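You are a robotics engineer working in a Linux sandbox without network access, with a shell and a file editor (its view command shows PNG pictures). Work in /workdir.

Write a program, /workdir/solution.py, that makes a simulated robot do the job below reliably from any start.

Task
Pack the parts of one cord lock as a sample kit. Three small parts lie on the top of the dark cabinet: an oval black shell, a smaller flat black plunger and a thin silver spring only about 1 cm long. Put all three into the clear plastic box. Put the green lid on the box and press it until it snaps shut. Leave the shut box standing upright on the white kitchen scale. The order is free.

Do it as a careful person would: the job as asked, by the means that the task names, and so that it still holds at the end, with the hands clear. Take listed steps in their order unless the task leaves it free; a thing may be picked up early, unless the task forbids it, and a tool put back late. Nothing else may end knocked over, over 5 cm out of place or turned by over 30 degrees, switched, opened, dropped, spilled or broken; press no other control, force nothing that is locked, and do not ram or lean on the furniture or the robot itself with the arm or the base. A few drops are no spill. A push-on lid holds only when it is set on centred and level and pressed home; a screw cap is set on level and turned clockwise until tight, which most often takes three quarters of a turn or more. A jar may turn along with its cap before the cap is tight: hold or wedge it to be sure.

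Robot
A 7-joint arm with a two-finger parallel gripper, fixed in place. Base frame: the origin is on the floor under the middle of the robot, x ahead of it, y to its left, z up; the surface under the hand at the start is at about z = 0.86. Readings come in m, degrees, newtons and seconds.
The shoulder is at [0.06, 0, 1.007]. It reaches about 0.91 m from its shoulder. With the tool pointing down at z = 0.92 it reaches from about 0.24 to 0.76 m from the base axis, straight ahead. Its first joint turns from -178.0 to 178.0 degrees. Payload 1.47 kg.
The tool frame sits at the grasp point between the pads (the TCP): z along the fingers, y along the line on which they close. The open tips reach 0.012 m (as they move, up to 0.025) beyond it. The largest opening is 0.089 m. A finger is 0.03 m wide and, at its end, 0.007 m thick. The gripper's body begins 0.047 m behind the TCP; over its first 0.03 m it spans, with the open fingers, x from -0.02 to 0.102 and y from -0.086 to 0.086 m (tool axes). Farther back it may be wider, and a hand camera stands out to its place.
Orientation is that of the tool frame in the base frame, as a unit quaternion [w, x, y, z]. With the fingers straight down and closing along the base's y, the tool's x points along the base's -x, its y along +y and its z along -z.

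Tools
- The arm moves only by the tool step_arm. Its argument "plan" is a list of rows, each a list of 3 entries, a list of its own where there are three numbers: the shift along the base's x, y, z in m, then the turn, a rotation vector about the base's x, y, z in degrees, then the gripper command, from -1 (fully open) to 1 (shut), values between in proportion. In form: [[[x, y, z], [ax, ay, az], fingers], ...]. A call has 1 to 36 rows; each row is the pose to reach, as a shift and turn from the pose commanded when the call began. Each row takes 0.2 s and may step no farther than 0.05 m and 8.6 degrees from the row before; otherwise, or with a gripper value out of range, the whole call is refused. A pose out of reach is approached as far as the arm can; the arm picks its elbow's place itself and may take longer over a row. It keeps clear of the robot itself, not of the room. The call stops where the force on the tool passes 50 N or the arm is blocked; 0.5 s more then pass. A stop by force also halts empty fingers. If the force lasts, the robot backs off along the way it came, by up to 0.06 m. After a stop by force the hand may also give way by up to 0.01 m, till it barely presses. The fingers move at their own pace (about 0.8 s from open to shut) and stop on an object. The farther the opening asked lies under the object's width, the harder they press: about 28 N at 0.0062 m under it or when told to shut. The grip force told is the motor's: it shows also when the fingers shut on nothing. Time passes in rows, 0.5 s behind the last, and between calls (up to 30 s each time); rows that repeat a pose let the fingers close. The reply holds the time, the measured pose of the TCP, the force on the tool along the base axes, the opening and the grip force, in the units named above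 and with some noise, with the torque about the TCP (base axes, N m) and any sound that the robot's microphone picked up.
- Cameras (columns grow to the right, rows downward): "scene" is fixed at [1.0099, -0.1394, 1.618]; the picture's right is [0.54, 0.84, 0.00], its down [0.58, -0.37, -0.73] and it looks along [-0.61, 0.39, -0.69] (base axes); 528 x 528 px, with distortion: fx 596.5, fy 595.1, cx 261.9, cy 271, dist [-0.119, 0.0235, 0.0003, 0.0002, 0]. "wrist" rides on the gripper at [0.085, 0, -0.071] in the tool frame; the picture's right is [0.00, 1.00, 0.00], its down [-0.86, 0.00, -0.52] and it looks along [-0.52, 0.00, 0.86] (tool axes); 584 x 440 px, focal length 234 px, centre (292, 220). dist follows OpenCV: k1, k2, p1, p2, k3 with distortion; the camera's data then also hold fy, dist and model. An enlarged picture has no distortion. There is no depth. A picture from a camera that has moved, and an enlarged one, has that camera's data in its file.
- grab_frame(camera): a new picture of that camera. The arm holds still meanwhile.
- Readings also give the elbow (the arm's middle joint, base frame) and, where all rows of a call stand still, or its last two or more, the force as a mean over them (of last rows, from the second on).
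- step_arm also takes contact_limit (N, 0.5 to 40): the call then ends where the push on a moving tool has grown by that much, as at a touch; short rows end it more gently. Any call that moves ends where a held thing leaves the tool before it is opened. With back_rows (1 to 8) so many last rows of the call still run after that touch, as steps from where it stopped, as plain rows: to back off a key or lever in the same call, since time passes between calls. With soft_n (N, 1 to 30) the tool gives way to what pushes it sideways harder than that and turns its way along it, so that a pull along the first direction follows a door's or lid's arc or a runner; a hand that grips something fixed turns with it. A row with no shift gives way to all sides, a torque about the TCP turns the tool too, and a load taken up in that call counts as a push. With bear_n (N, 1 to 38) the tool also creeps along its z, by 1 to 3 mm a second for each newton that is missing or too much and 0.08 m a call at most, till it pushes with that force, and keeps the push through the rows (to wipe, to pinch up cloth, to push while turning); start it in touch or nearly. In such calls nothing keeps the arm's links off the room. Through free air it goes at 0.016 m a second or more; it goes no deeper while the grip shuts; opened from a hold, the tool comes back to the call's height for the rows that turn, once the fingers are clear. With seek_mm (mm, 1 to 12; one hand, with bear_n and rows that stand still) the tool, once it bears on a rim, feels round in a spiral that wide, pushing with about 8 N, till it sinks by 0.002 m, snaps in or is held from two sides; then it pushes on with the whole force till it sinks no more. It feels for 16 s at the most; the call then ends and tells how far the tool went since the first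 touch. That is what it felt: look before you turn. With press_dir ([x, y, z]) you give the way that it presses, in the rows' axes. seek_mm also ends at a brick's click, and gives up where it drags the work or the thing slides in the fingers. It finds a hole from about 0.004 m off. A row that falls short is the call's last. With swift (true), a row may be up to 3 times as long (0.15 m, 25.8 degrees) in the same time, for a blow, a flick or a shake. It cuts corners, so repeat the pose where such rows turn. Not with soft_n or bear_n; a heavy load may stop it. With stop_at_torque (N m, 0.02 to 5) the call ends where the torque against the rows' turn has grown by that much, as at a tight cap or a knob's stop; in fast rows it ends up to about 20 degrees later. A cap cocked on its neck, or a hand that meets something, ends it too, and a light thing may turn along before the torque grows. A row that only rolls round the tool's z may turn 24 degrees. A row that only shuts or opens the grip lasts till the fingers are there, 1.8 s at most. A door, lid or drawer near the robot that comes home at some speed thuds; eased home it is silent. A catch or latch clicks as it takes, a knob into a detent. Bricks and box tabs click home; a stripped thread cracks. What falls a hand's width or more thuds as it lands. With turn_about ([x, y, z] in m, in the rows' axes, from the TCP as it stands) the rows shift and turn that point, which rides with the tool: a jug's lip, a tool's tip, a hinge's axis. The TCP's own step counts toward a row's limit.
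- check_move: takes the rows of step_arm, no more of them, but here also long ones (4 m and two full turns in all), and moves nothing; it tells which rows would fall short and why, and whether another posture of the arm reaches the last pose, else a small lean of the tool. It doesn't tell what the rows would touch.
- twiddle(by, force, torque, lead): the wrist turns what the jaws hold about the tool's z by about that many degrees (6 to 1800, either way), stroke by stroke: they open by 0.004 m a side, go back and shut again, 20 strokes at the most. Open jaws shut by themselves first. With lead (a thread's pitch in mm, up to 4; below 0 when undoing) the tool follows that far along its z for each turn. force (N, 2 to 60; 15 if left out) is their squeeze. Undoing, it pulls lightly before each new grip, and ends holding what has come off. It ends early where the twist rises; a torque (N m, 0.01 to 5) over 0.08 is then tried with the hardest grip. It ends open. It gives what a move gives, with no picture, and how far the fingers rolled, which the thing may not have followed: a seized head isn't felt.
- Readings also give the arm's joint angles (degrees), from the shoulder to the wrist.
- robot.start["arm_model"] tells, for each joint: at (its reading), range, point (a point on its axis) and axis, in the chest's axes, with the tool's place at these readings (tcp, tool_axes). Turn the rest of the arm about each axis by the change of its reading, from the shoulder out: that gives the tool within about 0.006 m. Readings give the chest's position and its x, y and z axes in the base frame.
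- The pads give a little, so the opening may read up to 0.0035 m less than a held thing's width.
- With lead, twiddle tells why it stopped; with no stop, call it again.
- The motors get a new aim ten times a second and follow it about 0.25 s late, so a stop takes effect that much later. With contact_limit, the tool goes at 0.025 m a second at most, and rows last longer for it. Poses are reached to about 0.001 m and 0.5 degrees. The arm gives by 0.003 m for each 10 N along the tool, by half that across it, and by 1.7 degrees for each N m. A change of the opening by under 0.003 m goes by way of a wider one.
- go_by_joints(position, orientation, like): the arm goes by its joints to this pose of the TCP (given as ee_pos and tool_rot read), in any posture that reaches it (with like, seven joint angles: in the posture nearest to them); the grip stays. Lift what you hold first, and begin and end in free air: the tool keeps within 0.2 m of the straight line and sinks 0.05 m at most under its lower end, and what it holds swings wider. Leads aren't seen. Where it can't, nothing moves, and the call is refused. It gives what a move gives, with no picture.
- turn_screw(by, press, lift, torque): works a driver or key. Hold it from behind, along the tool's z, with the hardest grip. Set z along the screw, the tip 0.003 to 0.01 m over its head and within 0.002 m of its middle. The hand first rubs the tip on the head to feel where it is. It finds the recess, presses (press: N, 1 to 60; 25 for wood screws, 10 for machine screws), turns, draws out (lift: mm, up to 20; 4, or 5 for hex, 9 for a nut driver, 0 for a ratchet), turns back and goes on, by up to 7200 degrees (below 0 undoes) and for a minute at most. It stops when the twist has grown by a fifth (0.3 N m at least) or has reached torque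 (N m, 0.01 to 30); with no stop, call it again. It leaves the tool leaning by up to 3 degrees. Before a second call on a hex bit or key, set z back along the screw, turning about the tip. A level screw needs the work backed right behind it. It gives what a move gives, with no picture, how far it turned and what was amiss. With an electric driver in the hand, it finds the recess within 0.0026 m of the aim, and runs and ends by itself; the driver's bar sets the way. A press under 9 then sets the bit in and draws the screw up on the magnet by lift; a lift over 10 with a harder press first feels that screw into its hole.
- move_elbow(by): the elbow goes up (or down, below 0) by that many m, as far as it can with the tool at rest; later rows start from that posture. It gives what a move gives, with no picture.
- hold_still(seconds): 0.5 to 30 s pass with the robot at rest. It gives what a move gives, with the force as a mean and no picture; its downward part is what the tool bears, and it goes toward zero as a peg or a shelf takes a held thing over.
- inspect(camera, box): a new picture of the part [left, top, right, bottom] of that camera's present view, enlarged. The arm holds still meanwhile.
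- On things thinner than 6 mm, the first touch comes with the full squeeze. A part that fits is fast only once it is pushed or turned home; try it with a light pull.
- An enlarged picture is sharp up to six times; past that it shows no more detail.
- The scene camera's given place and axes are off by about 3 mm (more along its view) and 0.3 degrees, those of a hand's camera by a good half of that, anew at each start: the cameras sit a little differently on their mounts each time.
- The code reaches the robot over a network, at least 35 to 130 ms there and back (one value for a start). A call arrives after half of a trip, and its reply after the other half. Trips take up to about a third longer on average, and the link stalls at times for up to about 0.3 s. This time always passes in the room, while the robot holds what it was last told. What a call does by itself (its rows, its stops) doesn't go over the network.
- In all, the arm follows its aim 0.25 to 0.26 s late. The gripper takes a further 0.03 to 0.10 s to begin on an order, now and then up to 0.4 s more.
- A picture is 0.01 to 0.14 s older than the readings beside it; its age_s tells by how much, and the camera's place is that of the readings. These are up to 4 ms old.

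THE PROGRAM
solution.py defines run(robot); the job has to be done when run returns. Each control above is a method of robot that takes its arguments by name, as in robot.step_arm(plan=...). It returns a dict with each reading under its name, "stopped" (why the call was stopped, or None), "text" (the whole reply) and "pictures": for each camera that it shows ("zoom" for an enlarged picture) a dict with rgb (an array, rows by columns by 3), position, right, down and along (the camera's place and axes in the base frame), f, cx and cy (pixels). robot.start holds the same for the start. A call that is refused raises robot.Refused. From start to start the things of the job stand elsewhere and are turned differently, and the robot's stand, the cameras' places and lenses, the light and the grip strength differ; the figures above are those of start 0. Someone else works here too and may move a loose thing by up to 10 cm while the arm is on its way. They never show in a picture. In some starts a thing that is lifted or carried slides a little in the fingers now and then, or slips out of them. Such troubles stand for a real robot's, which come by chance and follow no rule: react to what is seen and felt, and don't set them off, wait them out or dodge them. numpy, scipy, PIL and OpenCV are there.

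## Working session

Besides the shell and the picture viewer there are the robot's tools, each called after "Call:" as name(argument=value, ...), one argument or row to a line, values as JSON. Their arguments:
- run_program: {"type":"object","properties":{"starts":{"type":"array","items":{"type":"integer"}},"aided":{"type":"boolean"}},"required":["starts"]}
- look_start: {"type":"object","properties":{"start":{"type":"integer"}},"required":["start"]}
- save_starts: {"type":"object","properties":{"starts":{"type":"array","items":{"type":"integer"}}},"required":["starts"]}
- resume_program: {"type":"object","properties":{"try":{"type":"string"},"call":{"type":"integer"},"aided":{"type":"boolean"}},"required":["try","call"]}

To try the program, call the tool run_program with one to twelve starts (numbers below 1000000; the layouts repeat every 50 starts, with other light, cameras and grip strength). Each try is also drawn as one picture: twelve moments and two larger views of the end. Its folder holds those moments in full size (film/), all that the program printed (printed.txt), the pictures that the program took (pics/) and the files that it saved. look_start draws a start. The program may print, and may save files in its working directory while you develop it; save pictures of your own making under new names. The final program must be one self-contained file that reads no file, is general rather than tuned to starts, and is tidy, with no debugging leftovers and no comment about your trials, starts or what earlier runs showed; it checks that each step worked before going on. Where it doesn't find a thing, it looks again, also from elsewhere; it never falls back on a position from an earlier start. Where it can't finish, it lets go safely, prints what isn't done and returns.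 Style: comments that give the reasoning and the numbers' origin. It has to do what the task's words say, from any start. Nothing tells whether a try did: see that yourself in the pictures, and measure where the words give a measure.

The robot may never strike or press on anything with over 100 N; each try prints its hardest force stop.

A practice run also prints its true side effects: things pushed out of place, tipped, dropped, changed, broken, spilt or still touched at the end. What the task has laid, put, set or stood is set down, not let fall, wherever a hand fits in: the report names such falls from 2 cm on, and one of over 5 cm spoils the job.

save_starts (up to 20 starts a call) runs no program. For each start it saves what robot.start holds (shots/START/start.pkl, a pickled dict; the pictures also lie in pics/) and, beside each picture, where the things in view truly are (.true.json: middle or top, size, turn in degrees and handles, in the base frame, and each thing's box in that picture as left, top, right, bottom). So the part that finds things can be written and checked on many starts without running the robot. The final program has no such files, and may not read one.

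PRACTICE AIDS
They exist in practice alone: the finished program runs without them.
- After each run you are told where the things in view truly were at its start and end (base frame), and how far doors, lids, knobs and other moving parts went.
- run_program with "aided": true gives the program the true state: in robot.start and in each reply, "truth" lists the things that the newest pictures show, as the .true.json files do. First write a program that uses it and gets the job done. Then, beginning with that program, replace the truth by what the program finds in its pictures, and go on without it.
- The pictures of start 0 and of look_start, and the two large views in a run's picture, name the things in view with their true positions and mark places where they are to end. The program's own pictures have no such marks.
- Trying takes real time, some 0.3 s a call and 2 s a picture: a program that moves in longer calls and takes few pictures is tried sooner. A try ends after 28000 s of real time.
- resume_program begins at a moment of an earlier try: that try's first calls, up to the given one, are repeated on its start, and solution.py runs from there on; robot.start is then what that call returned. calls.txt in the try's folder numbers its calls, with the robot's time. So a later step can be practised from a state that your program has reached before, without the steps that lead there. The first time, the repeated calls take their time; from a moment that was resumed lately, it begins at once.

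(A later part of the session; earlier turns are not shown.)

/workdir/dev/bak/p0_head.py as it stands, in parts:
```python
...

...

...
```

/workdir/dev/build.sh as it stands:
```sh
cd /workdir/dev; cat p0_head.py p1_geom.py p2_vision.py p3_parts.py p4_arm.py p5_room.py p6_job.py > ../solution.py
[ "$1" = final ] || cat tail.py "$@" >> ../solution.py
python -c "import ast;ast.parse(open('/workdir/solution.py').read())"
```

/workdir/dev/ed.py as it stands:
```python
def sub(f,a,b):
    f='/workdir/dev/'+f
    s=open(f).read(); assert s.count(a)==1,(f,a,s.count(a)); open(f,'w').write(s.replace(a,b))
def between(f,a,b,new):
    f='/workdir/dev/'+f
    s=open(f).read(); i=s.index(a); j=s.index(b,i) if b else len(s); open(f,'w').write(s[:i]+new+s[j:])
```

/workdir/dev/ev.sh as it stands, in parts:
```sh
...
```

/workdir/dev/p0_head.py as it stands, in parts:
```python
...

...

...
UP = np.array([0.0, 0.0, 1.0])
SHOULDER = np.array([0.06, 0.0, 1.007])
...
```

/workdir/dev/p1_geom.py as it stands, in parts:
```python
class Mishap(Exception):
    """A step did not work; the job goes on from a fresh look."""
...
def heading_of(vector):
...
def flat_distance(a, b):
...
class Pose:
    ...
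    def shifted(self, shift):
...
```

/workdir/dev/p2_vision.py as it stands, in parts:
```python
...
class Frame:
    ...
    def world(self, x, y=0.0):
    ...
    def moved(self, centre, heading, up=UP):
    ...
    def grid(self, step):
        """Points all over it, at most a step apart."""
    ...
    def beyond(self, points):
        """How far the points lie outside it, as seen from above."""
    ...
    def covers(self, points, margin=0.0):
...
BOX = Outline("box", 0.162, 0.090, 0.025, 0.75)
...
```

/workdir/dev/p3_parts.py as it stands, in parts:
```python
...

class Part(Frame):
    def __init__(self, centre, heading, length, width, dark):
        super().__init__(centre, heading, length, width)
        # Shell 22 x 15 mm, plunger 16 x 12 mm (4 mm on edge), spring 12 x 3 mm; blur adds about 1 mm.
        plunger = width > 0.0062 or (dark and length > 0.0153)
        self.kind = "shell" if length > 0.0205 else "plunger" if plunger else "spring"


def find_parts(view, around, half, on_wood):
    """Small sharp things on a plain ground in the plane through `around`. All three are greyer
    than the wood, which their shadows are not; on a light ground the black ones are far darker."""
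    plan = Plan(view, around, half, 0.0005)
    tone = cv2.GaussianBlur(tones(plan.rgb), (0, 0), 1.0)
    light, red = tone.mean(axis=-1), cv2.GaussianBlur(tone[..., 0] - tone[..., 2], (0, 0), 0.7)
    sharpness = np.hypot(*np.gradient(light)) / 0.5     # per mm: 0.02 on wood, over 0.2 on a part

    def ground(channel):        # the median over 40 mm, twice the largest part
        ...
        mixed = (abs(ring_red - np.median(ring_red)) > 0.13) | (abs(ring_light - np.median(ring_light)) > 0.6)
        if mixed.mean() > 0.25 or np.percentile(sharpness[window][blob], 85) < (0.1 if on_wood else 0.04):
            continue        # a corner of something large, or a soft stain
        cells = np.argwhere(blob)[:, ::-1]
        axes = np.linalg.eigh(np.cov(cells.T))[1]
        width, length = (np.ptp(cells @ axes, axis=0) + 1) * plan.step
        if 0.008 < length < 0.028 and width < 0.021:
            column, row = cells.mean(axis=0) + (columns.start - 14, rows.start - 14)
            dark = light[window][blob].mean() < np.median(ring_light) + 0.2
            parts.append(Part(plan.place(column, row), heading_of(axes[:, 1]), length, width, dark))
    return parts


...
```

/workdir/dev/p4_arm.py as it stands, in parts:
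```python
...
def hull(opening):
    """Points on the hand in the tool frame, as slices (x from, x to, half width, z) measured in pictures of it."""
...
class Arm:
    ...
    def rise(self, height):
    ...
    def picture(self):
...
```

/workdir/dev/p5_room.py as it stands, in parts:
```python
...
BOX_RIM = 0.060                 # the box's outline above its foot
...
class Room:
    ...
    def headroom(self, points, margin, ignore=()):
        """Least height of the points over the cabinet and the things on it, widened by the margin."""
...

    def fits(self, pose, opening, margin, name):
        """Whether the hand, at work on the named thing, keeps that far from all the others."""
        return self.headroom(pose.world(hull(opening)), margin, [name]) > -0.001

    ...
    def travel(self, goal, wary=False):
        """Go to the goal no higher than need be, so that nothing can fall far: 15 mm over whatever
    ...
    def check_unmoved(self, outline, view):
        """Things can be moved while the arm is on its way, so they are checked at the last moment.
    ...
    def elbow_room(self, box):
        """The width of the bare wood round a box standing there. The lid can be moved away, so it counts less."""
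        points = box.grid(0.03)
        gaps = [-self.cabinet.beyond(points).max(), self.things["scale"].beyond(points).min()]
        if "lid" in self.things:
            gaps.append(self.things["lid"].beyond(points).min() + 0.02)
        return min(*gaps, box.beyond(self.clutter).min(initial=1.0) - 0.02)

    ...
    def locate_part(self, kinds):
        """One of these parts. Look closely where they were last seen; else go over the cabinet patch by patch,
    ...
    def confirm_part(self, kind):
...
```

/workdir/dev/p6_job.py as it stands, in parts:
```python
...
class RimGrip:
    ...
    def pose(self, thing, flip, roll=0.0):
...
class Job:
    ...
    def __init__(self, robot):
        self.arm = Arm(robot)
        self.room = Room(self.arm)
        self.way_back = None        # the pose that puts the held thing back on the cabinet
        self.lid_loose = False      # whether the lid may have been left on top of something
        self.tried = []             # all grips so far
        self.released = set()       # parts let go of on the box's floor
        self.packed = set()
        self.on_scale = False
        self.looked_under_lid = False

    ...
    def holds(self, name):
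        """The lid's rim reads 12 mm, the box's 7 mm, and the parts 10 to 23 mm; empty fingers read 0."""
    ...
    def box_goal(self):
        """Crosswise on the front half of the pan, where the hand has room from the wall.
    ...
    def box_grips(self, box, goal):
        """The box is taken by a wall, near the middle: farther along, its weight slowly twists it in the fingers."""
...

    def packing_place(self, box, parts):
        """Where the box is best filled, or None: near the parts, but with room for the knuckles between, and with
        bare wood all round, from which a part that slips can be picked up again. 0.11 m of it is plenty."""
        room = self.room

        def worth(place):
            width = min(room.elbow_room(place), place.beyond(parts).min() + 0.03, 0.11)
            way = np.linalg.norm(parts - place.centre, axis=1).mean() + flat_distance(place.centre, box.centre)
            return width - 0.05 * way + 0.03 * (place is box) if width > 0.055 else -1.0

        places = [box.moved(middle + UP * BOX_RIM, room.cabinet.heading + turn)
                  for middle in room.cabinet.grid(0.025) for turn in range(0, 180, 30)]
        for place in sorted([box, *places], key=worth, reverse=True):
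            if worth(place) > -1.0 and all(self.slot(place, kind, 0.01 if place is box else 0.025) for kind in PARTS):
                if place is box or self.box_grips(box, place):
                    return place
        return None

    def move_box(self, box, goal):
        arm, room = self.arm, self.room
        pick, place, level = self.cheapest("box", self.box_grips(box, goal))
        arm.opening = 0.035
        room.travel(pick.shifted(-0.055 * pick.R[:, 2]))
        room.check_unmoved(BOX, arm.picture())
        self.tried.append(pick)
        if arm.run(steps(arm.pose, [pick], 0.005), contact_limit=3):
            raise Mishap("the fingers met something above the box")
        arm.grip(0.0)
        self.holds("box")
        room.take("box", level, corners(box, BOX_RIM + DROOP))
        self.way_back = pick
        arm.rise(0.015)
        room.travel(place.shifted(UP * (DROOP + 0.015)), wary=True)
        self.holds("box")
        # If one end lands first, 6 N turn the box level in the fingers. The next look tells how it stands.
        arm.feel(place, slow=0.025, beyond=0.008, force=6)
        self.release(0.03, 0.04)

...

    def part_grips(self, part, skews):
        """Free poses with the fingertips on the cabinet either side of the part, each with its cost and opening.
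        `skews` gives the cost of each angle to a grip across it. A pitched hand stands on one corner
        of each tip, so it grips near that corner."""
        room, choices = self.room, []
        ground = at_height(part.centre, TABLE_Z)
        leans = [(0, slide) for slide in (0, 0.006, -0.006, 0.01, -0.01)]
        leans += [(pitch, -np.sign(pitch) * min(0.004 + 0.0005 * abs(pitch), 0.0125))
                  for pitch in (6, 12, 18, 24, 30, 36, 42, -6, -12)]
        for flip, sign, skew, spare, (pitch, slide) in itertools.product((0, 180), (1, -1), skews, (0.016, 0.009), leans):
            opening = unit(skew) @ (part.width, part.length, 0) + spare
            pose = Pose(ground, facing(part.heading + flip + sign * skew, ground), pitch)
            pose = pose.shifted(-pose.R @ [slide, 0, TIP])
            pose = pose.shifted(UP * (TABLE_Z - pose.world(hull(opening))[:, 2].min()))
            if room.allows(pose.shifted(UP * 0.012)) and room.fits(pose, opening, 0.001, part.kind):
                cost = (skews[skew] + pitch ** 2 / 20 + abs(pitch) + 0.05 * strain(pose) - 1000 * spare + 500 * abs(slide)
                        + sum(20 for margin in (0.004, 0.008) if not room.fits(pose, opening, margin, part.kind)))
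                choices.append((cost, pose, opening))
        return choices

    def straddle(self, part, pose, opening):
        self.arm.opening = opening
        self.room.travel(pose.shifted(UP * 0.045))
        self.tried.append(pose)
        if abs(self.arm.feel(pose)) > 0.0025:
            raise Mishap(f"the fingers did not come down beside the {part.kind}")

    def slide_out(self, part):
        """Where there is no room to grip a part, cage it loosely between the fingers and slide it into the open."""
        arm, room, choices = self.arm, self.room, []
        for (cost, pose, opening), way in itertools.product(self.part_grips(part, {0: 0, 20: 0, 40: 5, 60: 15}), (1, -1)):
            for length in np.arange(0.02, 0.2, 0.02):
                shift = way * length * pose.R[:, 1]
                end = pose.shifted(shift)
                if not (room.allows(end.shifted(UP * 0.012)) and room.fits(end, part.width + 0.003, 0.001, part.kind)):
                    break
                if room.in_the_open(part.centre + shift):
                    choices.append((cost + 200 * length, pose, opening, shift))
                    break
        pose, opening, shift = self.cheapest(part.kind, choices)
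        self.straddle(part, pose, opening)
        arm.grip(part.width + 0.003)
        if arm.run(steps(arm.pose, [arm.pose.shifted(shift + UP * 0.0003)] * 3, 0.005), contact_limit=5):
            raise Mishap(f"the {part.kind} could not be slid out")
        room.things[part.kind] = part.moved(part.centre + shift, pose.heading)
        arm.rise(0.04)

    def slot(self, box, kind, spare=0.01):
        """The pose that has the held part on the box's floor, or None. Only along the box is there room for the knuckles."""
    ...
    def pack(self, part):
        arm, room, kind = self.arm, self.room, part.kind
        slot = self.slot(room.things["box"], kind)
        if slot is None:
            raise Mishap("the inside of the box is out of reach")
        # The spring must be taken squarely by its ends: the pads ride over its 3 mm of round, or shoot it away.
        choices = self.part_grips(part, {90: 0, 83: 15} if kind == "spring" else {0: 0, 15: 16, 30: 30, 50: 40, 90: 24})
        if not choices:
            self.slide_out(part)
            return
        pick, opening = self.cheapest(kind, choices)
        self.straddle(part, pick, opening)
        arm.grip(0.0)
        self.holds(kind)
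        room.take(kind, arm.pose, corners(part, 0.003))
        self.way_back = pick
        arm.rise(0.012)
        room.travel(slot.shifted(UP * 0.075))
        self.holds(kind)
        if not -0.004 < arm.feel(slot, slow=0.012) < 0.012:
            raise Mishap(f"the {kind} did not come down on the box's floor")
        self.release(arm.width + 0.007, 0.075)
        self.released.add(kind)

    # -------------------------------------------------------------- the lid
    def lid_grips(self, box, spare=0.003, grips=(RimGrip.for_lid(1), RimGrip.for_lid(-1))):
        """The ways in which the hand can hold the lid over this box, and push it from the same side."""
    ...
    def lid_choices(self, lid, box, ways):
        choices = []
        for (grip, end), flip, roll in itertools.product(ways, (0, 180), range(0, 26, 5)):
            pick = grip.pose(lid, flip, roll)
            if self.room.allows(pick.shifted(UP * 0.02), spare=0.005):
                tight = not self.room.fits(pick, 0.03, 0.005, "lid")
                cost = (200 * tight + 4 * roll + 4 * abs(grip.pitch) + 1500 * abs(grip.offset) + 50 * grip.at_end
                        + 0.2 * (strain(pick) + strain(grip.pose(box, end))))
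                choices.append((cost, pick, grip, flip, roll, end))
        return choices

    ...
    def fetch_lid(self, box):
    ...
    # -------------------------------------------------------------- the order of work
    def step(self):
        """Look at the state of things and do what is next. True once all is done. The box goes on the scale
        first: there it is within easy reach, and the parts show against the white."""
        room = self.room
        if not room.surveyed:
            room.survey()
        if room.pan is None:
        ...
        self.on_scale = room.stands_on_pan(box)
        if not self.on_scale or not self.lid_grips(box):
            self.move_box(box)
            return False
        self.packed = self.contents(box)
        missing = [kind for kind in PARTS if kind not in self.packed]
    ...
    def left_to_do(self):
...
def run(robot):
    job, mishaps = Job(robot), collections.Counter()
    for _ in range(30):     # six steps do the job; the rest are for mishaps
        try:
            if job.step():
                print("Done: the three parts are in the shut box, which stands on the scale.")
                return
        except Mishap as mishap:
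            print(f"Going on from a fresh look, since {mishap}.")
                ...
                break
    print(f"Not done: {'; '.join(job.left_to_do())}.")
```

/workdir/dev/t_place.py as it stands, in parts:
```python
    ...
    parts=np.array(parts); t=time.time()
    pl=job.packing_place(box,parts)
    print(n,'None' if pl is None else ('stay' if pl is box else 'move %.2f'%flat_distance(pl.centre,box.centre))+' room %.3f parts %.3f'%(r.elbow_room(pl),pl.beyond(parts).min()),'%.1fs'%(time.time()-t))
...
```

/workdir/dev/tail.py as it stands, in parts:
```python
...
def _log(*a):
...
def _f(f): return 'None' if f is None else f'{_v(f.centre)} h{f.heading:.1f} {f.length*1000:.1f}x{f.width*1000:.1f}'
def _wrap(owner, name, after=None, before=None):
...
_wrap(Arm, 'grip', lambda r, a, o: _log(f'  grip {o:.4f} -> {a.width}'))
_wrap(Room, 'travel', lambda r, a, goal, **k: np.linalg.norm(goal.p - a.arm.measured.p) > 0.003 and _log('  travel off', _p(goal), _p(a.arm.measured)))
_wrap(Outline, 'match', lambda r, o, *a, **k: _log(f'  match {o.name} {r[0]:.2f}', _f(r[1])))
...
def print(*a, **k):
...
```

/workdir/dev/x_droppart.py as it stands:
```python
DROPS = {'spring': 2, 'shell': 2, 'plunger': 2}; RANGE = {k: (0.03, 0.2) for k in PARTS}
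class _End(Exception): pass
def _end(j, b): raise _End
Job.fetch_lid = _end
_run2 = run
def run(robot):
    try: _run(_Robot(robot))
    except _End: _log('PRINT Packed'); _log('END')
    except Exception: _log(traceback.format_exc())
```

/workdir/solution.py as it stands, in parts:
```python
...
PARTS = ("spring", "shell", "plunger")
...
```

View /workdir/dev/m.png

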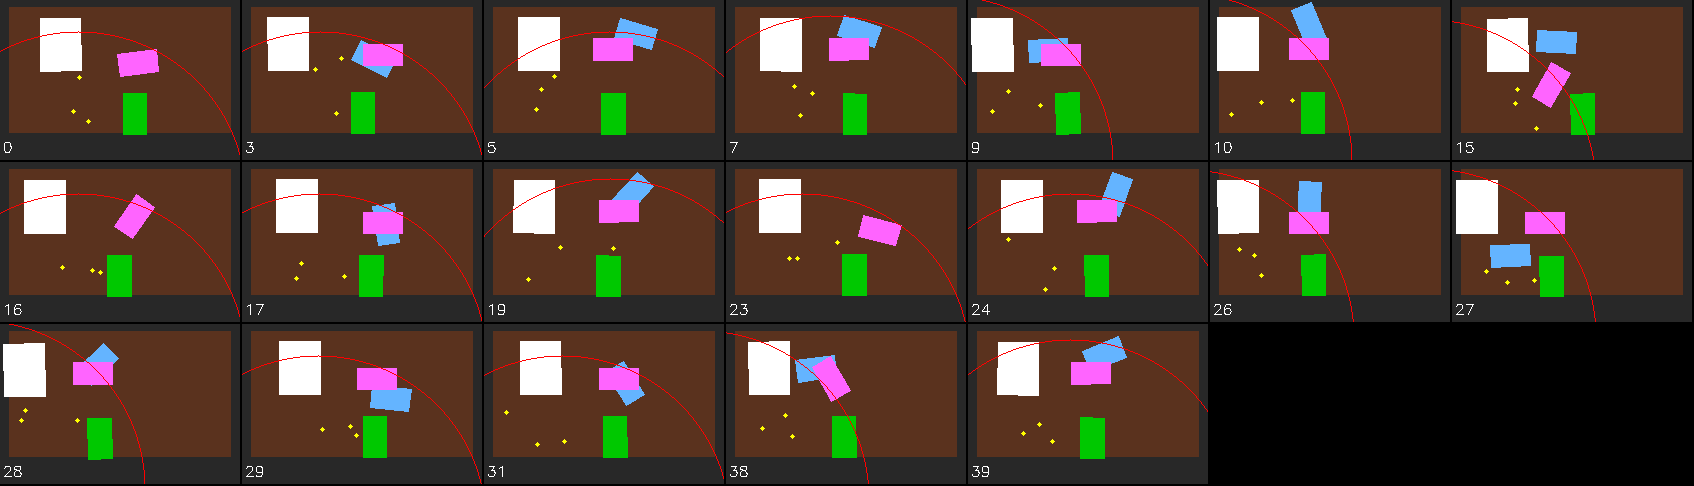

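```bash
cd /workdir/dev && python - <<'E'
import sys; sys.path.insert(0,'/workdir/dev')
from ed import *
sub('p5_room.py','''.beyond(points).min() + 0.02)''','''.beyond(points).min() + 0.03)''')
sub('p6_job.py','''        self.released = set()       # parts let go of on the box's floor
''','''        self.handled = set()        # parts that have been in the fingers
        self.released = set()       # parts let go of on the box's floor
        self.put_off = set()        # parts that wait till the box is on the scale
''')
sub('p6_job.py','''        self.way_back = pick
        arm.rise(0.012)
        room.travel(slot.shifted(UP * 0.075))
        self.holds(kind)
''','''        self.way_back = pick
        self.handled.add(kind)
        arm.rise(0.012)
        room.travel(slot.shifted(UP * 0.075))
        room.check_unmoved(BOX, arm.picture())
        self.holds(kind)
''')
between('p6_job.py','''    def step(self):''','''        room = self.room
        if not room.surveyed''','''    def fill_on_cabinet(self, box):
        """Do the next thing towards filling the box before it goes on the scale; False if nothing is left to do.
        Up there a part that slips would land on the pan or against the scale's side, out of the fingers' reach."""
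        room = self.room
        for kind in PARTS:
            if kind not in self.released | self.put_off | room.things.keys() and room.locate_part([kind]) is None:
                self.put_off.add(kind)      # the box may hide it
        wanted = [kind for kind in PARTS if kind not in self.released | self.put_off]
        place = self.packing_place(box, np.array([room.things[kind].centre for kind in wanted])) if wanted else None
        if place is None:
            return False
        if place is not box:
            self.move_box(box, place)
        elif room.confirm_part(wanted[0]):
            self.pack(room.things[wanted[0]])
        return True

    def step(self):
        """Look at the state of things and do what is next. True once all is done. The contents are
        checked on the scale, where they show against the white."""
''')
sub('p6_job.py','''        if not self.on_scale or not self.lid_grips(box):
            self.move_box(box)
            return False
''','''        if not self.on_scale and self.fill_on_cabinet(box):
            return False
        if not self.on_scale or not self.lid_grips(box):
            self.move_box(box, self.box_goal())
            return False
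''')
sub('p6_job.py','''    for _ in range(30):     # six steps do the job; the rest are for mishaps''','''    for _ in range(45):     # seven steps do the job; the rest are for mishaps''')
E
grep -n "def step" -A48 p6_job.py | tail -22
```

```text
445-            return False
446-        if not self.on_scale or not self.lid_grips(box):
447-            self.move_box(box, self.box_goal())
448-            return False
449-        self.packed = self.contents(box)
450-        missing = [kind for kind in PARTS if kind not in self.packed]
451-        part = room.locate_part(missing) if missing else None
452-        if part is not None:
453-            self.pack(part)
454-        elif self.released.issuperset(missing):     # they were let go of in the box and lie nowhere else
455-            self.packed.update(missing)
456-            self.fetch_lid(box)
457-        elif not self.looked_under_lid:     # it stands on two tabs, so a part fits under it
458-            self.lay_lid_aside(room.locate(LID)[0])
459-            self.looked_under_lid = True
460-        else:
461-            raise Mishap("a part was not found")
462-        return False
463-
464-    def left_to_do(self):
465-        left = [f"the {kind} is not in the box" for kind in PARTS if kind not in self.packed]
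466-        return left + ["the lid is not shut"] * (not self.arm.snapped) + ["the box is not on the scale"] * (not self.on_scale)
```

```bash
cd /workdir/dev && python - <<'E'
import sys; sys.path.insert(0,'/workdir/dev')
from ed import *
sub('p6_job.py','''        self.put_off = set()        # parts that wait till the box is on the scale
''','''        self.goes = dict.fromkeys(PARTS, 6)     # left for each part while the box stands on the cabinet
''')
between('p6_job.py','''        for kind in PARTS:
            if kind not in self.released | self.put_off''','''        if place is not box:
            self.move_box''','''        for kind in PARTS:
            if self.goes[kind] and kind not in room.things and room.locate_part([kind]) is None:
                self.goes[kind] = 0     # the box may hide it, or hold it already
        wanted = [kind for kind in PARTS if self.goes[kind]]
        place = self.packing_place(box, np.array([room.things[kind].centre for kind in wanted])) if wanted else None
        if place is None:
            return False
        self.goes[wanted[0]] -= 1
''')
sub('p6_job.py','''        self.released.add(kind)
''','''        self.released.add(kind)
        self.goes[kind] = 0
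''')
sub('p6_job.py','''            width = min(room.elbow_room(place), place.beyond(parts).min() + 0.03, 0.11)
''','''            width = min(room.elbow_room(place), place.beyond(parts).min() + 0.03, 0.11) + 0.03 * (place is box)
''')
sub('p6_job.py','''width - 0.05 * way + 0.03 * (place is box) if''','''width - 0.05 * way if''')
sub('p6_job.py','''        else:
            raise Mishap("a part was not found")
''','''        elif self.handled.issuperset(missing):      # they can only have slipped into a corner of the box
            self.fetch_lid(box)
        else:
            raise Mishap("a part was not found")
''')
sub('p6_job.py','''the {kind} is not in the box''','''the {kind} was not seen in the box''')
sub('p6_job.py','''            if job.step():
                print("Done: the three parts are in the shut box, which stands on the scale.")
                return
''','''            if job.step():
                break
''')
sub('p6_job.py','''    print(f"Not done: {'; '.join(job.left_to_do())}.")''','''    left = job.left_to_do()
    print(f"Not done: {'; '.join(left)}." if left else "Done: the three parts are in the shut box, which stands on the scale.")''')
E
bash build.sh
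```

```text
(no output)
```

Call:
run_program(
  starts=[22],
  aided=true,
)

```text
start 22: the program ran to its end; ended at 390 s after 184 calls; force stops 0; side effects: none; picture: runs/050_start22/film.png
truly, at the start (base frame, m): cord lock shell middle [0.727, 0.456, 0.863], turned -6.0 degrees; spare lidded box middle [0.583, 0.61, 0.89], turned 58.0 degrees; cord lock plunger middle [0.411, 0.246, 0.862], turned 28.0 degrees; kitchen scale pan top [0.398, 0.558, 0.878], turned 0.0 degrees
truly, at the end (base frame, m): spare lidded box middle [0.4, 0.534, 0.908], turned -180.0 degrees; lid middle [0.4, 0.534, 0.937], turned -180.0 degrees; kitchen scale tare button middle [0.453, 0.454, 0.879], slid to -0.0 (shut 0.0, open 0.002); kitchen scale middle [0.398, 0.54, 0.869], turned 0.0 degrees
truly, parts that move: kitchen scale tare button slides from 0 (shut) to 2 (open) mm: -0 at the start, -0 to -0 on the way, -0 at the end; left cabinet drawer slides from 0 (shut) to 320 (open) mm: 0 at the start, 0 to 0 on the way, 0 at the end; middle cabinet drawer slides from 0 (shut) to 320 (open) mm: 0 at the start, 0 to 0 on the way, 0 at the end; right cabinet drawer slides from 0 (shut) to 320 (open) mm: 0 at the start, 0 to 0 on the way, 0 at the end
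Done: the three parts are in the shut box, which stands on the scale.
```

```bash
cd /workdir/dev && grep -v "match\|refine\|grip \|parts *$" ../runs/050_start22/log.txt | cut -c1-170 | head -90
```

```text
[  3   6.5] cabinet (0.6700,0.4300,0.8600) h-0.5 920.0x520.0
[  7  13.6] cabinet (0.6700,0.4350,0.8600) h0.0 920.0x520.0
[  7  13.6] clutter 0.92 546 [(25, 0), (25, 5), (25, 10), (30, 0), (30, 5), (30, 10), (35, 0), (35, 5), (40, -10), (40, -5), (45, -10), (45, -5)]
[ 13  24.2]   parts [plunger (0.4095,0.2461,0.8630) h-154.4 17.7x11.8 err along 1.3 across -0.8 yaw -2.4 ]
[ 15  27.4]   parts [plunger (0.4098,0.2460,0.8630) h-153.8 17.3x13.2 err along 1.1 across -0.5 yaw -1.8 ] [spring (0.4982,0.3012,0.8630) h53.2 14.1x4.9 err along -0.9 ac
[ 16  30.7]   travel off (0.4419,0.2625,0.9729) h34.5 p12.0 r0.0 (0.4387,0.2601,0.9716) h34.5 p11.9 r0.2
[ 17  30.7]   parts [spring (0.4980,0.3016,0.8630) h52.4 13.2x4.0 err along -0.8 across 1.9 yaw -0.6 ]
[ 18  34.2]   travel off (0.2255,0.1843,1.1929) h48.1 p12.0 r0.0 (0.2265,0.1887,1.1934) h48.1 p12.0 r-0.2
[ 19  34.2]   parts [plunger (0.4094,0.2466,0.8630) h-154.9 17.6x12.3 err along 1.2 across -1.2 yaw -2.9 ]
[ 20  37.4]   travel off (0.4388,0.2088,1.1929) h28.9 p12.0 r0.0 (0.4419,0.2092,1.1920) h28.8 p12.1 r-0.3
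[ 21  37.4]   parts [plunger (0.4099,0.2462,0.8630) h-151.9 17.4x13.2 err along 0.9 across -0.7 yaw 0.1 t] [spring (0.4982,0.3013,0.8630) h52.7 13.7x4.6 err along -0.8 ac
[ 22  40.8]   travel off (0.2477,0.3979,1.1929) h64.7 p12.0 r0.0 (0.2505,0.3948,1.1945) h64.6 p12.2 r-0.2
[ 27  47.3]   parts [shell (0.7254,0.4574,0.8630) h176.6 23.2x16.4 err along 1.7 across -1.3 yaw 2.6 t]
[ 29  50.7]   parts [shell (0.7253,0.4569,0.8630) h175.1 22.8x15.7 err along 1.7 across -0.7 yaw 1.1 t]
[ 29  50.7] MOVE_BOX 
[ 31  55.7]   CHECK box
[ 37  78.9]   feel -0.9 xy err 0.9 at (0.5933,0.4593,0.9114) h120.6 p44.7 r7.0 w 0.0069
[ 42  90.6]   travel off (0.4419,0.2626,0.9729) h34.5 p12.0 r0.0 (0.4412,0.2671,0.9728) h34.8 p12.1 r0.3
[ 43  90.6]   parts [spring (0.4983,0.3015,0.8630) h52.4 13.4x4.0 err along -0.7 across 1.7 yaw -0.6 ]
[ 43  90.6] PACK spring
[ 44  94.9]   travel off (0.4983,0.3015,0.9300) h-37.6 p0.0 r0.0 (0.4993,0.2968,0.9282) h-37.7 p-0.5 r-0.1
[ 45  99.2]   feel -0.1 xy err 0.3 at (0.4983,0.3018,0.8849) h-37.6 p0.1 r0.1 w 0.03
[ 49 106.9]   CHECK box
[ 50 113.0]   feel 1.2 xy err 0.8 at (0.6293,0.4698,0.8924) h25.6 p16.4 r-0.1 w 0.0122
[ 53 119.3]   travel off (0.5792,0.4269,1.1029) h39.4 p12.0 r0.0 (0.5755,0.4254,1.1022) h39.5 p12.3 r0.0
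[ 55 122.6]   travel off (0.6644,0.4150,0.9696) h34.5 p14.9 r0.0 (0.6646,0.4171,0.9658) h34.6 p14.7 r0.0
[ 56 122.6]   parts [shell (0.7254,0.4568,0.8630) h175.2 22.8x15.6 err along 1.7 across -0.7 yaw 1.2 t]
[ 56 122.6] PACK shell
[ 56 122.6] SLIDE_OUT shell
[ 56 122.6] MISHAP the shell is out of reach
[ 56 122.6] LET_GO 
[ 59 128.5]   travel off (0.5794,0.4264,1.1029) h39.4 p12.0 r0.0 (0.5805,0.4277,1.1087) h39.3 p12.2 r-0.0
[ 62 131.8]   parts [shell (0.7252,0.4570,0.8630) h175.3 23.1x15.7 err along 1.8 across -0.9 yaw 1.3 t]
[ 62 131.8] PACK shell
[ 62 131.8] SLIDE_OUT shell
[ 62 131.8] MISHAP the shell is out of reach
[ 62 131.8] LET_GO 
[ 65 137.8]   travel off (0.5793,0.4265,1.1029) h39.4 p12.0 r0.0 (0.5810,0.4301,1.1022) h39.3 p12.2 r-0.0
[ 67 141.0]   travel off (0.6643,0.4152,0.9696) h34.5 p14.9 r0.0 (0.6639,0.4117,0.9684) h34.7 p14.5 r-0.2
[ 68 141.0]   parts [shell (0.7255,0.4571,0.8630) h175.2 23.0x15.7 err along 1.6 across -0.9 yaw 1.2 t]
[ 68 141.0] PACK shell
[ 68 141.0] SLIDE_OUT shell
[ 68 141.0] MISHAP the shell is out of reach
[ 68 141.0] LET_GO 
[ 71 148.9]   travel off (0.3909,0.2809,1.2552) h40.3 p31.2 r0.0 (0.3903,0.2771,1.2574) h40.5 p31.0 r0.2
[ 72 148.9] cabinet (0.6700,0.4300,0.8600) h-0.5 920.0x520.0
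[ 76 154.7] cabinet (0.6700,0.4350,0.8600) h0.2 920.0x520.0
[ 76 154.7] clutter 0.92 567 [(25, 0), (25, 5), (25, 10), (30, 0), (30, 5), (30, 10), (35, 0), (35, 5), (40, -10), (40, -5), (45, -10), (45, -5)]
[ 77 158.2]   travel off (0.3623,0.4798,1.1509) h57.8 p12.0 r0.0 (0.3616,0.4839,1.1478) h57.6 p11.9 r-0.3
[ 79 161.1]   travel off (0.5794,0.4264,1.1029) h39.4 p12.0 r0.0 (0.5831,0.4239,1.1059) h39.7 p12.0 r-0.1
[ 82 164.4]   parts [shell (0.7256,0.4569,0.8630) h174.8 22.8x15.6 err along 1.5 across -0.8 yaw 0.8 t]
[ 82 164.4] PACK shell
[ 82 164.4] SLIDE_OUT shell
[ 82 164.4] MISHAP the shell is out of reach
[ 82 164.4] LET_GO 
[ 88 173.4]   parts [shell (0.7253,0.4570,0.8630) h175.4 23.0x15.7 err along 1.8 across -0.9 yaw 1.4 t]
[ 88 173.4] PACK shell
[ 88 173.4] SLIDE_OUT shell
[ 88 173.4] MISHAP the shell is out of reach
[ 88 173.4] LET_GO 
[ 91 179.2]   travel off (0.5794,0.4266,1.1029) h39.4 p12.0 r0.0 (0.5769,0.4260,1.1012) h39.1 p11.8 r0.1
[ 93 182.5]   travel off (0.6644,0.4151,0.9696) h34.5 p14.9 r0.0 (0.6620,0.4158,0.9664) h34.5 p14.8 r0.1
[ 94 182.5]   parts [shell (0.7254,0.4567,0.8630) h175.8 22.8x15.4 err along 1.6 across -0.6 yaw 1.8 t]
[ 94 182.5] PACK shell
[ 94 182.5] SLIDE_OUT shell
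[ 94 182.5] MISHAP the shell is out of reach
[ 94 182.5] LET_GO 
[ 97 188.2]   travel off (0.5795,0.4266,1.1029) h39.4 p12.0 r0.0 (0.5796,0.4244,1.1066) h39.2 p12.1 r0.0
[ 99 192.5]   travel off (0.3540,0.2069,0.9729) h35.1 p12.0 r0.0 (0.3562,0.2069,0.9696) h35.2 p12.0 r-0.2
[100 192.5]   parts [plunger (0.4093,0.2459,0.8630) h-151.3 17.4x12.6 err along 1.6 across -0.7 yaw 0.7 t]
[100 192.5] PACK plunger
[102 200.4]   feel -0.1 xy err 1.3 at (0.4103,0.2467,0.8849) h28.8 p0.1 r-0.1 w 0.0288
[106 209.2]   CHECK box
[107 214.9]   feel 1.0 xy err 1.4 at (0.6432,0.4464,0.8916) h25.8 p12.0 r-0.1 w 0.0117
[111 221.2] MOVE_BOX 
[113 226.6]   CHECK box
[116 232.4]   TRUTH moved cord lock plunger [0.648, 0.449, 0.866] -> [0.645, 0.448, 0.88] 26.0 0
[116 232.4]   TRUTH moved small spring [0.637, 0.473, 0.865] -> [0.635, 0.473, 0.88] -154.0 0
[117 234.6]   TRUTH moved cord lock plunger [0.645, 0.448, 0.88] -> [0.63, 0.49, 0.926] 54.0 1
[117 234.6]   TRUTH moved small spring [0.635, 0.473, 0.88] -> [0.609, 0.507, 0.926] -126.0 1
[118 243.1]   TRUTH moved cord lock plunger [0.63, 0.49, 0.926] -> [0.424, 0.538, 0.922] 90.0 1
[118 243.1]   TRUTH moved small spring [0.609, 0.507, 0.926] -> [0.398, 0.539, 0.922] -90.0 1
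[119 250.9]   TRUTH moved cord lock plunger [0.424, 0.538, 0.922] -> [0.425, 0.54, 0.884] 90.0 0
[119 250.9]   TRUTH moved small spring [0.398, 0.539, 0.922] -> [0.398, 0.541, 0.883] -90.0 0
[119 250.9]   feel -inf xy err 0.9 at (0.3994,0.4941,0.9379) h-0.0 p0.6 r-6.3 w 0.0073
[122 257.8]   travel off (0.3627,0.4785,1.1169) h57.7 p12.0 r0.0 (0.3630,0.4791,1.1132) h57.5 p11.5 r0.3
[123 257.8]   CHECK scale
[125 260.0] contents {'spring', 'plunger'}
[126 263.3]   travel off (0.6645,0.4149,0.9696) h34.5 p14.9 r0.0 (0.6631,0.4151,0.9667) h34.6 p14.3 r0.5
[127 263.3]   parts [shell (0.7255,0.4569,0.8630) h175.1 22.8x15.7 err along 1.6 across -0.8 yaw 1.1 t]
```

View /workdir/runs/050_start22/film.png

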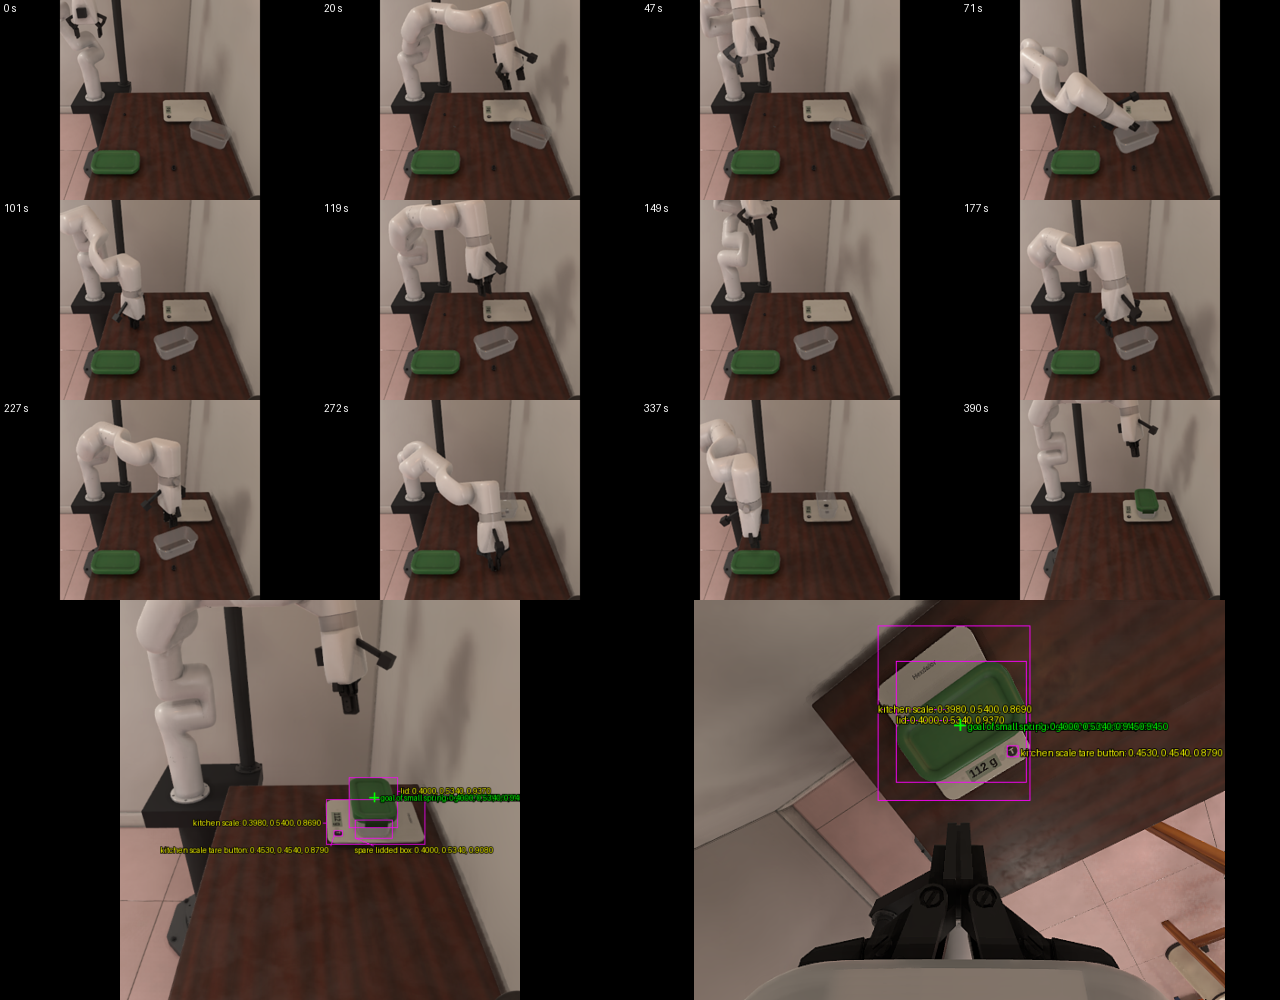

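```bash
cd /workdir/dev && python - <<'E'
import sys; sys.path.insert(0,'/workdir/dev')
from ed import *
between('p6_job.py','''    def packing_place(self, box, parts):''','''    def move_box(self, box, goal):''','''    def packing_place(self, box, parts):
        """Where the box is best filled, or None: near the parts but not in the hand's way, and with bare
        wood all round, from which a part that slips can be picked up again. 0.11 m of that is plenty."""
        room, spots = self.room, np.array([part.centre for part in parts])
        hands = [np.array([pose.world(hull(opening)) for _, pose, opening in self.pinches(part, ["box"])]) for part in parts]

        def worth(place):
            width = min(room.elbow_room(place), place.beyond(spots).min() + 0.03, 0.11) + 0.03 * (place is box)
            way = np.linalg.norm(spots - place.centre, axis=1).mean() + flat_distance(place.centre, box.centre)
            return width - 0.05 * way if width > 0.055 else -1.0

        def serves(place):      # a new place has some to spare, or the box would be moved again
            spare = 0.004 if place is box else 0.02
            hindered = [(place.covers(hand, spare) & (hand[..., 2] < place.highest + 0.01)).any(axis=1).all()
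                        for hand in hands if len(hand)]
            return (not any(hindered) and all(self.slot(place, kind, 0.006 + spare) for kind in PARTS)
                    and (place is box or self.box_grips(box, place)))

        places = [box.moved(middle + UP * BOX_RIM, room.cabinet.heading + turn)
                  for middle in room.cabinet.grid(0.025) for turn in range(0, 180, 30)]
        ranked = sorted([box, *places], key=worth, reverse=True)
        return next((place for place in ranked if worth(place) > -1.0 and serves(place)), None)

''')
sub('p6_job.py','''self.packing_place(box, np.array([room.things[kind].centre for kind in wanted])) if wanted else None''','''self.packing_place(box, [room.things[kind] for kind in wanted]) if wanted else None''')
sub('p6_job.py','''    def part_grips(self, part, skews):''','''    def part_grips(self, part, skews, ignore=()):''')
sub('p6_job.py','''        room, choices = self.room, []
        ground = at_height''','''        room, choices, ignore = self.room, [], [part.kind, *ignore]
        ground = at_height''')
sub('p6_job.py','''room.fits(pose, opening, 0.001, part.kind):
                cost''','''room.fits(pose, opening, 0.001, ignore):
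                cost''')
sub('p6_job.py','''room.fits(pose, opening, margin, part.kind)))''','''room.fits(pose, opening, margin, ignore)))''')
sub('p6_job.py','''room.fits(end, part.width + 0.003, 0.001, part.kind)''','''room.fits(end, part.width + 0.003, 0.001, [part.kind])''')
sub('p6_job.py','''room.fits(pick, 0.03, 0.005, "lid")''','''room.fits(pick, 0.03, 0.005, ["lid"])''')
sub('p5_room.py','''    def fits(self, pose, opening, margin, name):
        """Whether the hand, at work on the named thing, keeps that far from all the others."""
        return self.headroom(pose.world(hull(opening)), margin, [name]) > -0.001''','''    def fits(self, pose, opening, margin, ignore):
        """Whether the hand keeps that far from all things but the named ones."""
        return self.headroom(pose.world(hull(opening)), margin, ignore) > -0.001''')
sub('p6_job.py','''    def straddle(self, part, pose, opening):''','''    def pinches(self, part, ignore=()):
        """The spring must be taken squarely by its ends: the pads ride over its 3 mm of round, or shoot it away."""
        skews = {90: 0, 83: 15} if part.kind == "spring" else {0: 0, 15: 16, 30: 30, 50: 40, 90: 24}
        return self.part_grips(part, skews, ignore)

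    def straddle(self, part, pose, opening):''')
sub('p6_job.py','''        # The spring must be taken squarely by its ends: the pads ride over its 3 mm of round, or shoot it away.
        choices = self.part_grips(part, {90: 0, 83: 15} if kind == "spring" else {0: 0, 15: 16, 30: 30, 50: 40, 90: 24})
''','''        choices = self.pinches(part)
''')
sub('t_place.py','''pl=job.packing_place(box,parts)''','''pl=job.packing_place(box,[Part(p,30*i,.02,.012,True) for i,p in enumerate(parts)])''')
sub('tail.py','''_wrap(Room, 'travel', lambda r, a, goal, **k: np.linalg.norm(goal.p - a.arm.measured.p) > 0.003 and''','''_wrap(Job, 'packing_place', lambda r, j, b, p: _log('  place', 'stay' if r is b else _f(r), r and round(j.room.elbow_room(r), 3)))
_wrap(Room, 'travel', lambda r, a, goal, **k: np.linalg.norm(goal.p - a.arm.measured.p) > 0.009 and''')
E
python t_place.py | tr '\n' ';'; bash build.sh
```

```text
0 stay room 0.103 parts 0.170 3.3s;3 move 0.04 room 0.116 parts 0.090 4.1s;5 move 0.12 room 0.128 parts 0.162 3.5s;7 move 0.09 room 0.118 parts 0.138 4.2s;9 move 0.07 room 0.118 parts 0.137 3.8s;10 move 0.10 room 0.128 parts 0.167 3.8s;15 move 0.20 room 0.058 parts 0.057 4.9s;16 stay room 0.100 parts 0.192 3.4s;17 move 0.01 room 0.120 parts 0.179 4.0s;19 move 0.09 room 0.128 parts 0.111 4.2s;23 stay room 0.088 parts 0.075 3.2s;24 move 0.10 room 0.128 parts 0.193 3.8s;26 move 0.09 room 0.117 parts 0.145 3.6s;27 move 0.20 room 0.117 parts 0.163 3.6s;28 move 0.04 room 0.119 parts 0.154 3.6s;29 move 0.06 room 0.117 parts 0.126 3.7s;31 move 0.03 room 0.117 parts 0.189 3.9s;38 move 0.08 room 0.093 parts 0.197 3.7s;39 move 0.10 room 0.128 parts 0.170 3.9s;
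```

```bash
cd /workdir/dev && sed -i 's/RANGE = {k: (0.03, 0.2)/RANGE = {k: (0.0, 0.3)/' x_droppart.py && bash build.sh x_drop.py x_droppart.py
```

```text
(no output)
```

Call:
run_program(
  starts=[72,15,25],
  aided=true,
)

```text
start 72: the program ran to its end; ended at 422 s after 212 calls; force stops 0; side effects: none; picture: runs/051_start72/film.png
truly, at the start (base frame, m): cord lock shell middle [0.727, 0.456, 0.863], turned -6.0 degrees; spare lidded box middle [0.583, 0.61, 0.89], turned 58.0 degrees; cord lock plunger middle [0.411, 0.246, 0.862], turned 28.0 degrees; kitchen scale pan top [0.398, 0.558, 0.878], turned 0.0 degrees; kitchen scale tare button middle [0.453, 0.454, 0.879], slid to -0.0 (shut 0.0, open 0.002); kitchen scale middle [0.398, 0.54, 0.869], turned 0.0 degrees
truly, at the end (base frame, m): cord lock shell middle [0.374, 0.523, 0.885], turned 3.0 degrees; spare lidded box middle [0.399, 0.533, 0.908], turned 3.0 degrees; cord lock plunger middle [0.409, 0.532, 0.884], turned -119.0 degrees; small spring middle [0.446, 0.559, 0.883], turned -87.0 degrees; kitchen scale pan top [0.398, 0.558, 0.878], turned 0.0 degrees; kitchen scale middle [0.398, 0.54, 0.869], turned 0.0 degrees; kitchen scale tare button middle [0.453, 0.454, 0.879], slid to -0.0 (shut 0.0, open 0.002); lid middle [0.538, 0.287, 0.878], turned 90.0 degrees; left cabinet drawer middle [0.376, 0.332, 0.735], slid to 0.0 (shut 0.0, open 0.32); middle cabinet drawer middle [0.67, 0.332, 0.735], slid to 0.0 (shut 0.0, open 0.32)
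truly, parts that move: kitchen scale tare button slides from 0 (shut) to 2 (open) mm: -0 at the start, -0 to -0 on the way, -0 at the end; left cabinet drawer slides from 0 (shut) to 320 (open) mm: 0 at the start, 0 to 0 on the way, 0 at the end; middle cabinet drawer slides from 0 (shut) to 320 (open) mm: 0 at the start, 0 to 0 on the way, 0 at the end; right cabinet drawer slides from 0 (shut) to 320 (open) mm: 0 at the start, 0 to 0 on the way, 0 at the end

start 15: the program ran to its end; ended at 100 s after 43 calls; force stops 0; side effects: none; picture: runs/051_start15/film.png
truly, at the start (base frame, m): cord lock shell middle [0.513, 0.243, 0.863], turned 162.0 degrees; spare lidded box middle [0.602, 0.602, 0.89], turned 177.0 degrees; cord lock plunger middle [0.428, 0.346, 0.862], turned -32.0 degrees; kitchen scale pan top [0.398, 0.608, 0.878], turned 0.0 degrees; kitchen scale tare button middle [0.453, 0.504, 0.879], slid to -0.0 (shut 0.0, open 0.002); kitchen scale middle [0.398, 0.59, 0.869], turned 0.0 degrees; lid middle [0.708, 0.3, 0.878], turned 90.0 degrees
truly, at the end (base frame, m): cord lock shell middle [0.513, 0.243, 0.863], turned 162.0 degrees; spare lidded box middle [0.577, 0.398, 0.89], turned -118.0 degrees; cord lock plunger middle [0.428, 0.346, 0.862], turned -32.0 degrees; kitchen scale pan top [0.398, 0.608, 0.878], turned 0.0 degrees; kitchen scale tare button middle [0.453, 0.504, 0.879], slid to -0.0 (shut 0.0, open 0.002); lid middle [0.708, 0.3, 0.878], turned 90.0 degrees; kitchen scale middle [0.398, 0.59, 0.869], turned 0.0 degrees
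truly, parts that move: kitchen scale tare button slides from 0 (shut) to 2 (open) mm: -0 at the start, -0 to -0 on the way, -0 at the end; left cabinet drawer slides from 0 (shut) to 320 (open) mm: 0 at the start, 0 to 0 on the way, 0 at the end; middle cabinet drawer slides from 0 (shut) to 320 (open) mm: 0 at the start, 0 to 0 on the way, 0 at the end

start 25: the program ran to its end; ended at 129 s after 53 calls; force stops 0; side effects: none; picture: runs/051_start25/film.png
truly, at the start (base frame, m): cord lock shell middle [0.594, 0.579, 0.863], turned -112.0 degrees; spare lidded box middle [0.483, 0.65, 0.89], turned 97.0 degrees; cord lock plunger middle [0.306, 0.359, 0.862], turned -70.0 degrees; kitchen scale pan top [0.32, 0.646, 0.878], turned 0.0 degrees; kitchen scale tare button middle [0.375, 0.542, 0.879], slid to -0.0 (shut 0.0, open 0.002); kitchen scale middle [0.32, 0.628, 0.869], turned 0.0 degrees
truly, at the end (base frame, m): cord lock shell middle [0.594, 0.579, 0.863], turned -112.0 degrees; spare lidded box middle [0.408, 0.366, 0.89], turned 87.0 degrees; cord lock plunger middle [0.306, 0.359, 0.862], turned -70.0 degrees; small spring middle [0.473, 0.326, 0.861], turned -153.0 degrees; kitchen scale pan top [0.32, 0.646, 0.878], turned 0.0 degrees; kitchen scale tare button middle [0.375, 0.542, 0.879], slid to -0.0 (shut 0.0, open 0.002); lid middle [0.63, 0.338, 0.878], turned 90.0 degrees; left cabinet drawer middle [0.376, 0.382, 0.735], slid to 0.0 (shut 0.0, open 0.32); kitchen scale middle [0.32, 0.628, 0.869], turned 0.0 degrees
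truly, parts that move: kitchen scale tare button slides from 0 (shut) to 2 (open) mm: -0 at the start, -0 to -0 on the way, -0 at the end; left cabinet drawer slides from 0 (shut) to 320 (open) mm: 0 at the start, 0 to 0 on the way, 0 at the end; middle cabinet drawer slides from 0 (shut) to 320 (open) mm: 0 at the start, 0 to 0 on the way, 0 at the end
```

```bash
cd /workdir/dev && tail -22 ../runs/051_start15/log.txt | cut -c1-170; echo; bash ev.sh 051; grep "place \|MOVE_BOX\|Error" ../runs/051_start25/log.txt
```

```text
  File "solution.py", line 1499, in run
    try: _run(_Robot(robot))
         ~~~~^^^^^^^^^^^^^^^
  File "solution.py", line 1364, in run
    if job.step():
       ~~~~~~~~^^
  File "solution.py", line 1333, in step
    if not self.on_scale and self.fill_on_cabinet(box):
                             ~~~~~~~~~~~~~~~~~~~~^^^^^
  File "solution.py", line 1297, in fill_on_cabinet
    place = self.packing_place(box, [room.things[kind] for kind in wanted]) if wanted else None
            ~~~~~~~~~~~~~~~~~~^^^^^^^^^^^^^^^^^^^^^^^^^^^^^^^^^^^^^^^^^^^^^
  File "solution.py", line 1397, in w
    r = fn(*a, **k)
  File "solution.py", line 1007, in packing_place
    hands = [np.array([pose.world(hull(opening)) for _, pose, opening in self.pinches(part, ["box"])]) for part in parts]
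                                                                         ~~~~~~~~~~~~^^^^^^^^^^^^^^^
  File "solution.py", line 1075, in pinches
    skews = {90: 0, 83: 15} if part.kind == "spring" else {0: 0, 15: 16, 30: 30, 50: 40, 90: 24}
                               ^^^^^^^^^
AttributeError: 'Frame' object has no attribute 'kind'


== 051_start15 AttributeError: 'Frame' object has no attribute 'kind'  
17 MOVE_BOX ; 38 vspring tilt 133 [ 129. -196.]; AttributeError: 'Frame' object has no attribute 'kind'; 
== 051_start25 AttributeError: 'Frame' object has no attribute 'kind'  
27 MOVE_BOX ; 48 vspring tilt 140 [ 150. -317.]; AttributeError: 'Frame' object has no attribute 'kind'; 
== 051_start72  PRINT Packed  END 
29 MOVE_BOX ; 53 vspring tilt 45 [46. 6.]; 70 vshell tilt 180 [186. -63.]; 88 vplunger tilt 180 [ 10. -21.]; 120 vshell tilt 0 [112. -68.]; 196 ASIDE ; 
[ 27  50.2]   place (0.4080,0.3659,0.9200) h89.5 162.0x90.0 0.068
[ 27  50.2] MOVE_BOX 
[ 39  94.6]   place stay 0.065
    place = self.packing_place(box, [room.things[kind] for kind in wanted]) if wanted else None
AttributeError: 'Frame' object has no attribute 'kind'
```

```bash
cd /workdir/dev && python - <<'E'
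import sys; sys.path.insert(0,'/workdir/dev')
from ed import *
between('p3_parts.py','''class Part(Frame):''','''def find_parts(''','''class Part(Frame):
    def __init__(self, kind, *frame):
        super().__init__(*frame)
        self.kind = kind

    def moved(self, centre, heading, up=UP):
        return Part(self.kind, centre, heading, self.length, self.width, up)


''')
sub('p3_parts.py','''            dark = light[window][blob].mean() < np.median(ring_light) + 0.2
            parts.append(Part(plan.place(column, row), heading_of(axes[:, 1]), length, width, dark))
''','''            # Shell 22 x 15 mm, plunger 16 x 12 mm (4 mm on edge), spring 12 x 3 mm; blur adds about 1 mm.
            long_and_dark = length > 0.0153 and light[window][blob].mean() < np.median(ring_light) + 0.2
            kind = "shell" if length > 0.0205 else "plunger" if width > 0.0062 or long_and_dark else "spring"
            parts.append(Part(kind, plan.place(column, row), heading_of(axes[:, 1]), length, width))
''')
between('p6_job.py','''        def serves(place):''','''    def move_box(self, box, goal):''','''        def serves(place, count):
            spare = 0.004 if place is box else 0.02     # a new place has more, or the box would be moved again
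            hindered = any((place.covers(hand, spare) & (hand[..., 2] < place.highest + 0.01)).any(axis=1).all()
                           for hand in hands[:count] if len(hand))
            return (not hindered and all(self.slot(place, kind, 0.006 + spare) for kind in PARTS)
                    and (place is box or self.box_grips(box, place)))

        places = [box] + [box.moved(middle + UP * BOX_RIM, room.cabinet.heading + turn)
                          for middle in room.cabinet.grid(0.025) for turn in range(0, 180, 30)]
        places = sorted((place for place in places if worth(place) > -1.0), key=worth, reverse=True)
        # Failing a place for all the parts, one for the first will do.
        return next((place for count in (len(parts), 1) for place in places if serves(place, count)), None)

''')
between('p6_job.py','''        wanted = [kind for kind in PARTS if self.goes[kind]]''','''        return True

    def step''','''        parts = sorted((room.things[kind] for kind in PARTS if self.goes[kind]),
                       key=lambda part: flat_distance(part.centre, SHOULDER))
        place = self.packing_place(box, parts) if parts else None
        if place is None:
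            return False
        kind = parts[0].kind
        self.goes[kind] -= 1
        if place is not box:
            self.move_box(box, place)
        elif room.confirm_part(kind):
            self.pack(room.things[kind])
''')
sub('t_place.py','Part(p,30*i,.02,.012,True)','Part("shell",p,30*i,.02,.012)')
E
bash build.sh x_drop.py x_droppart.py
```

```text
(no output)
```

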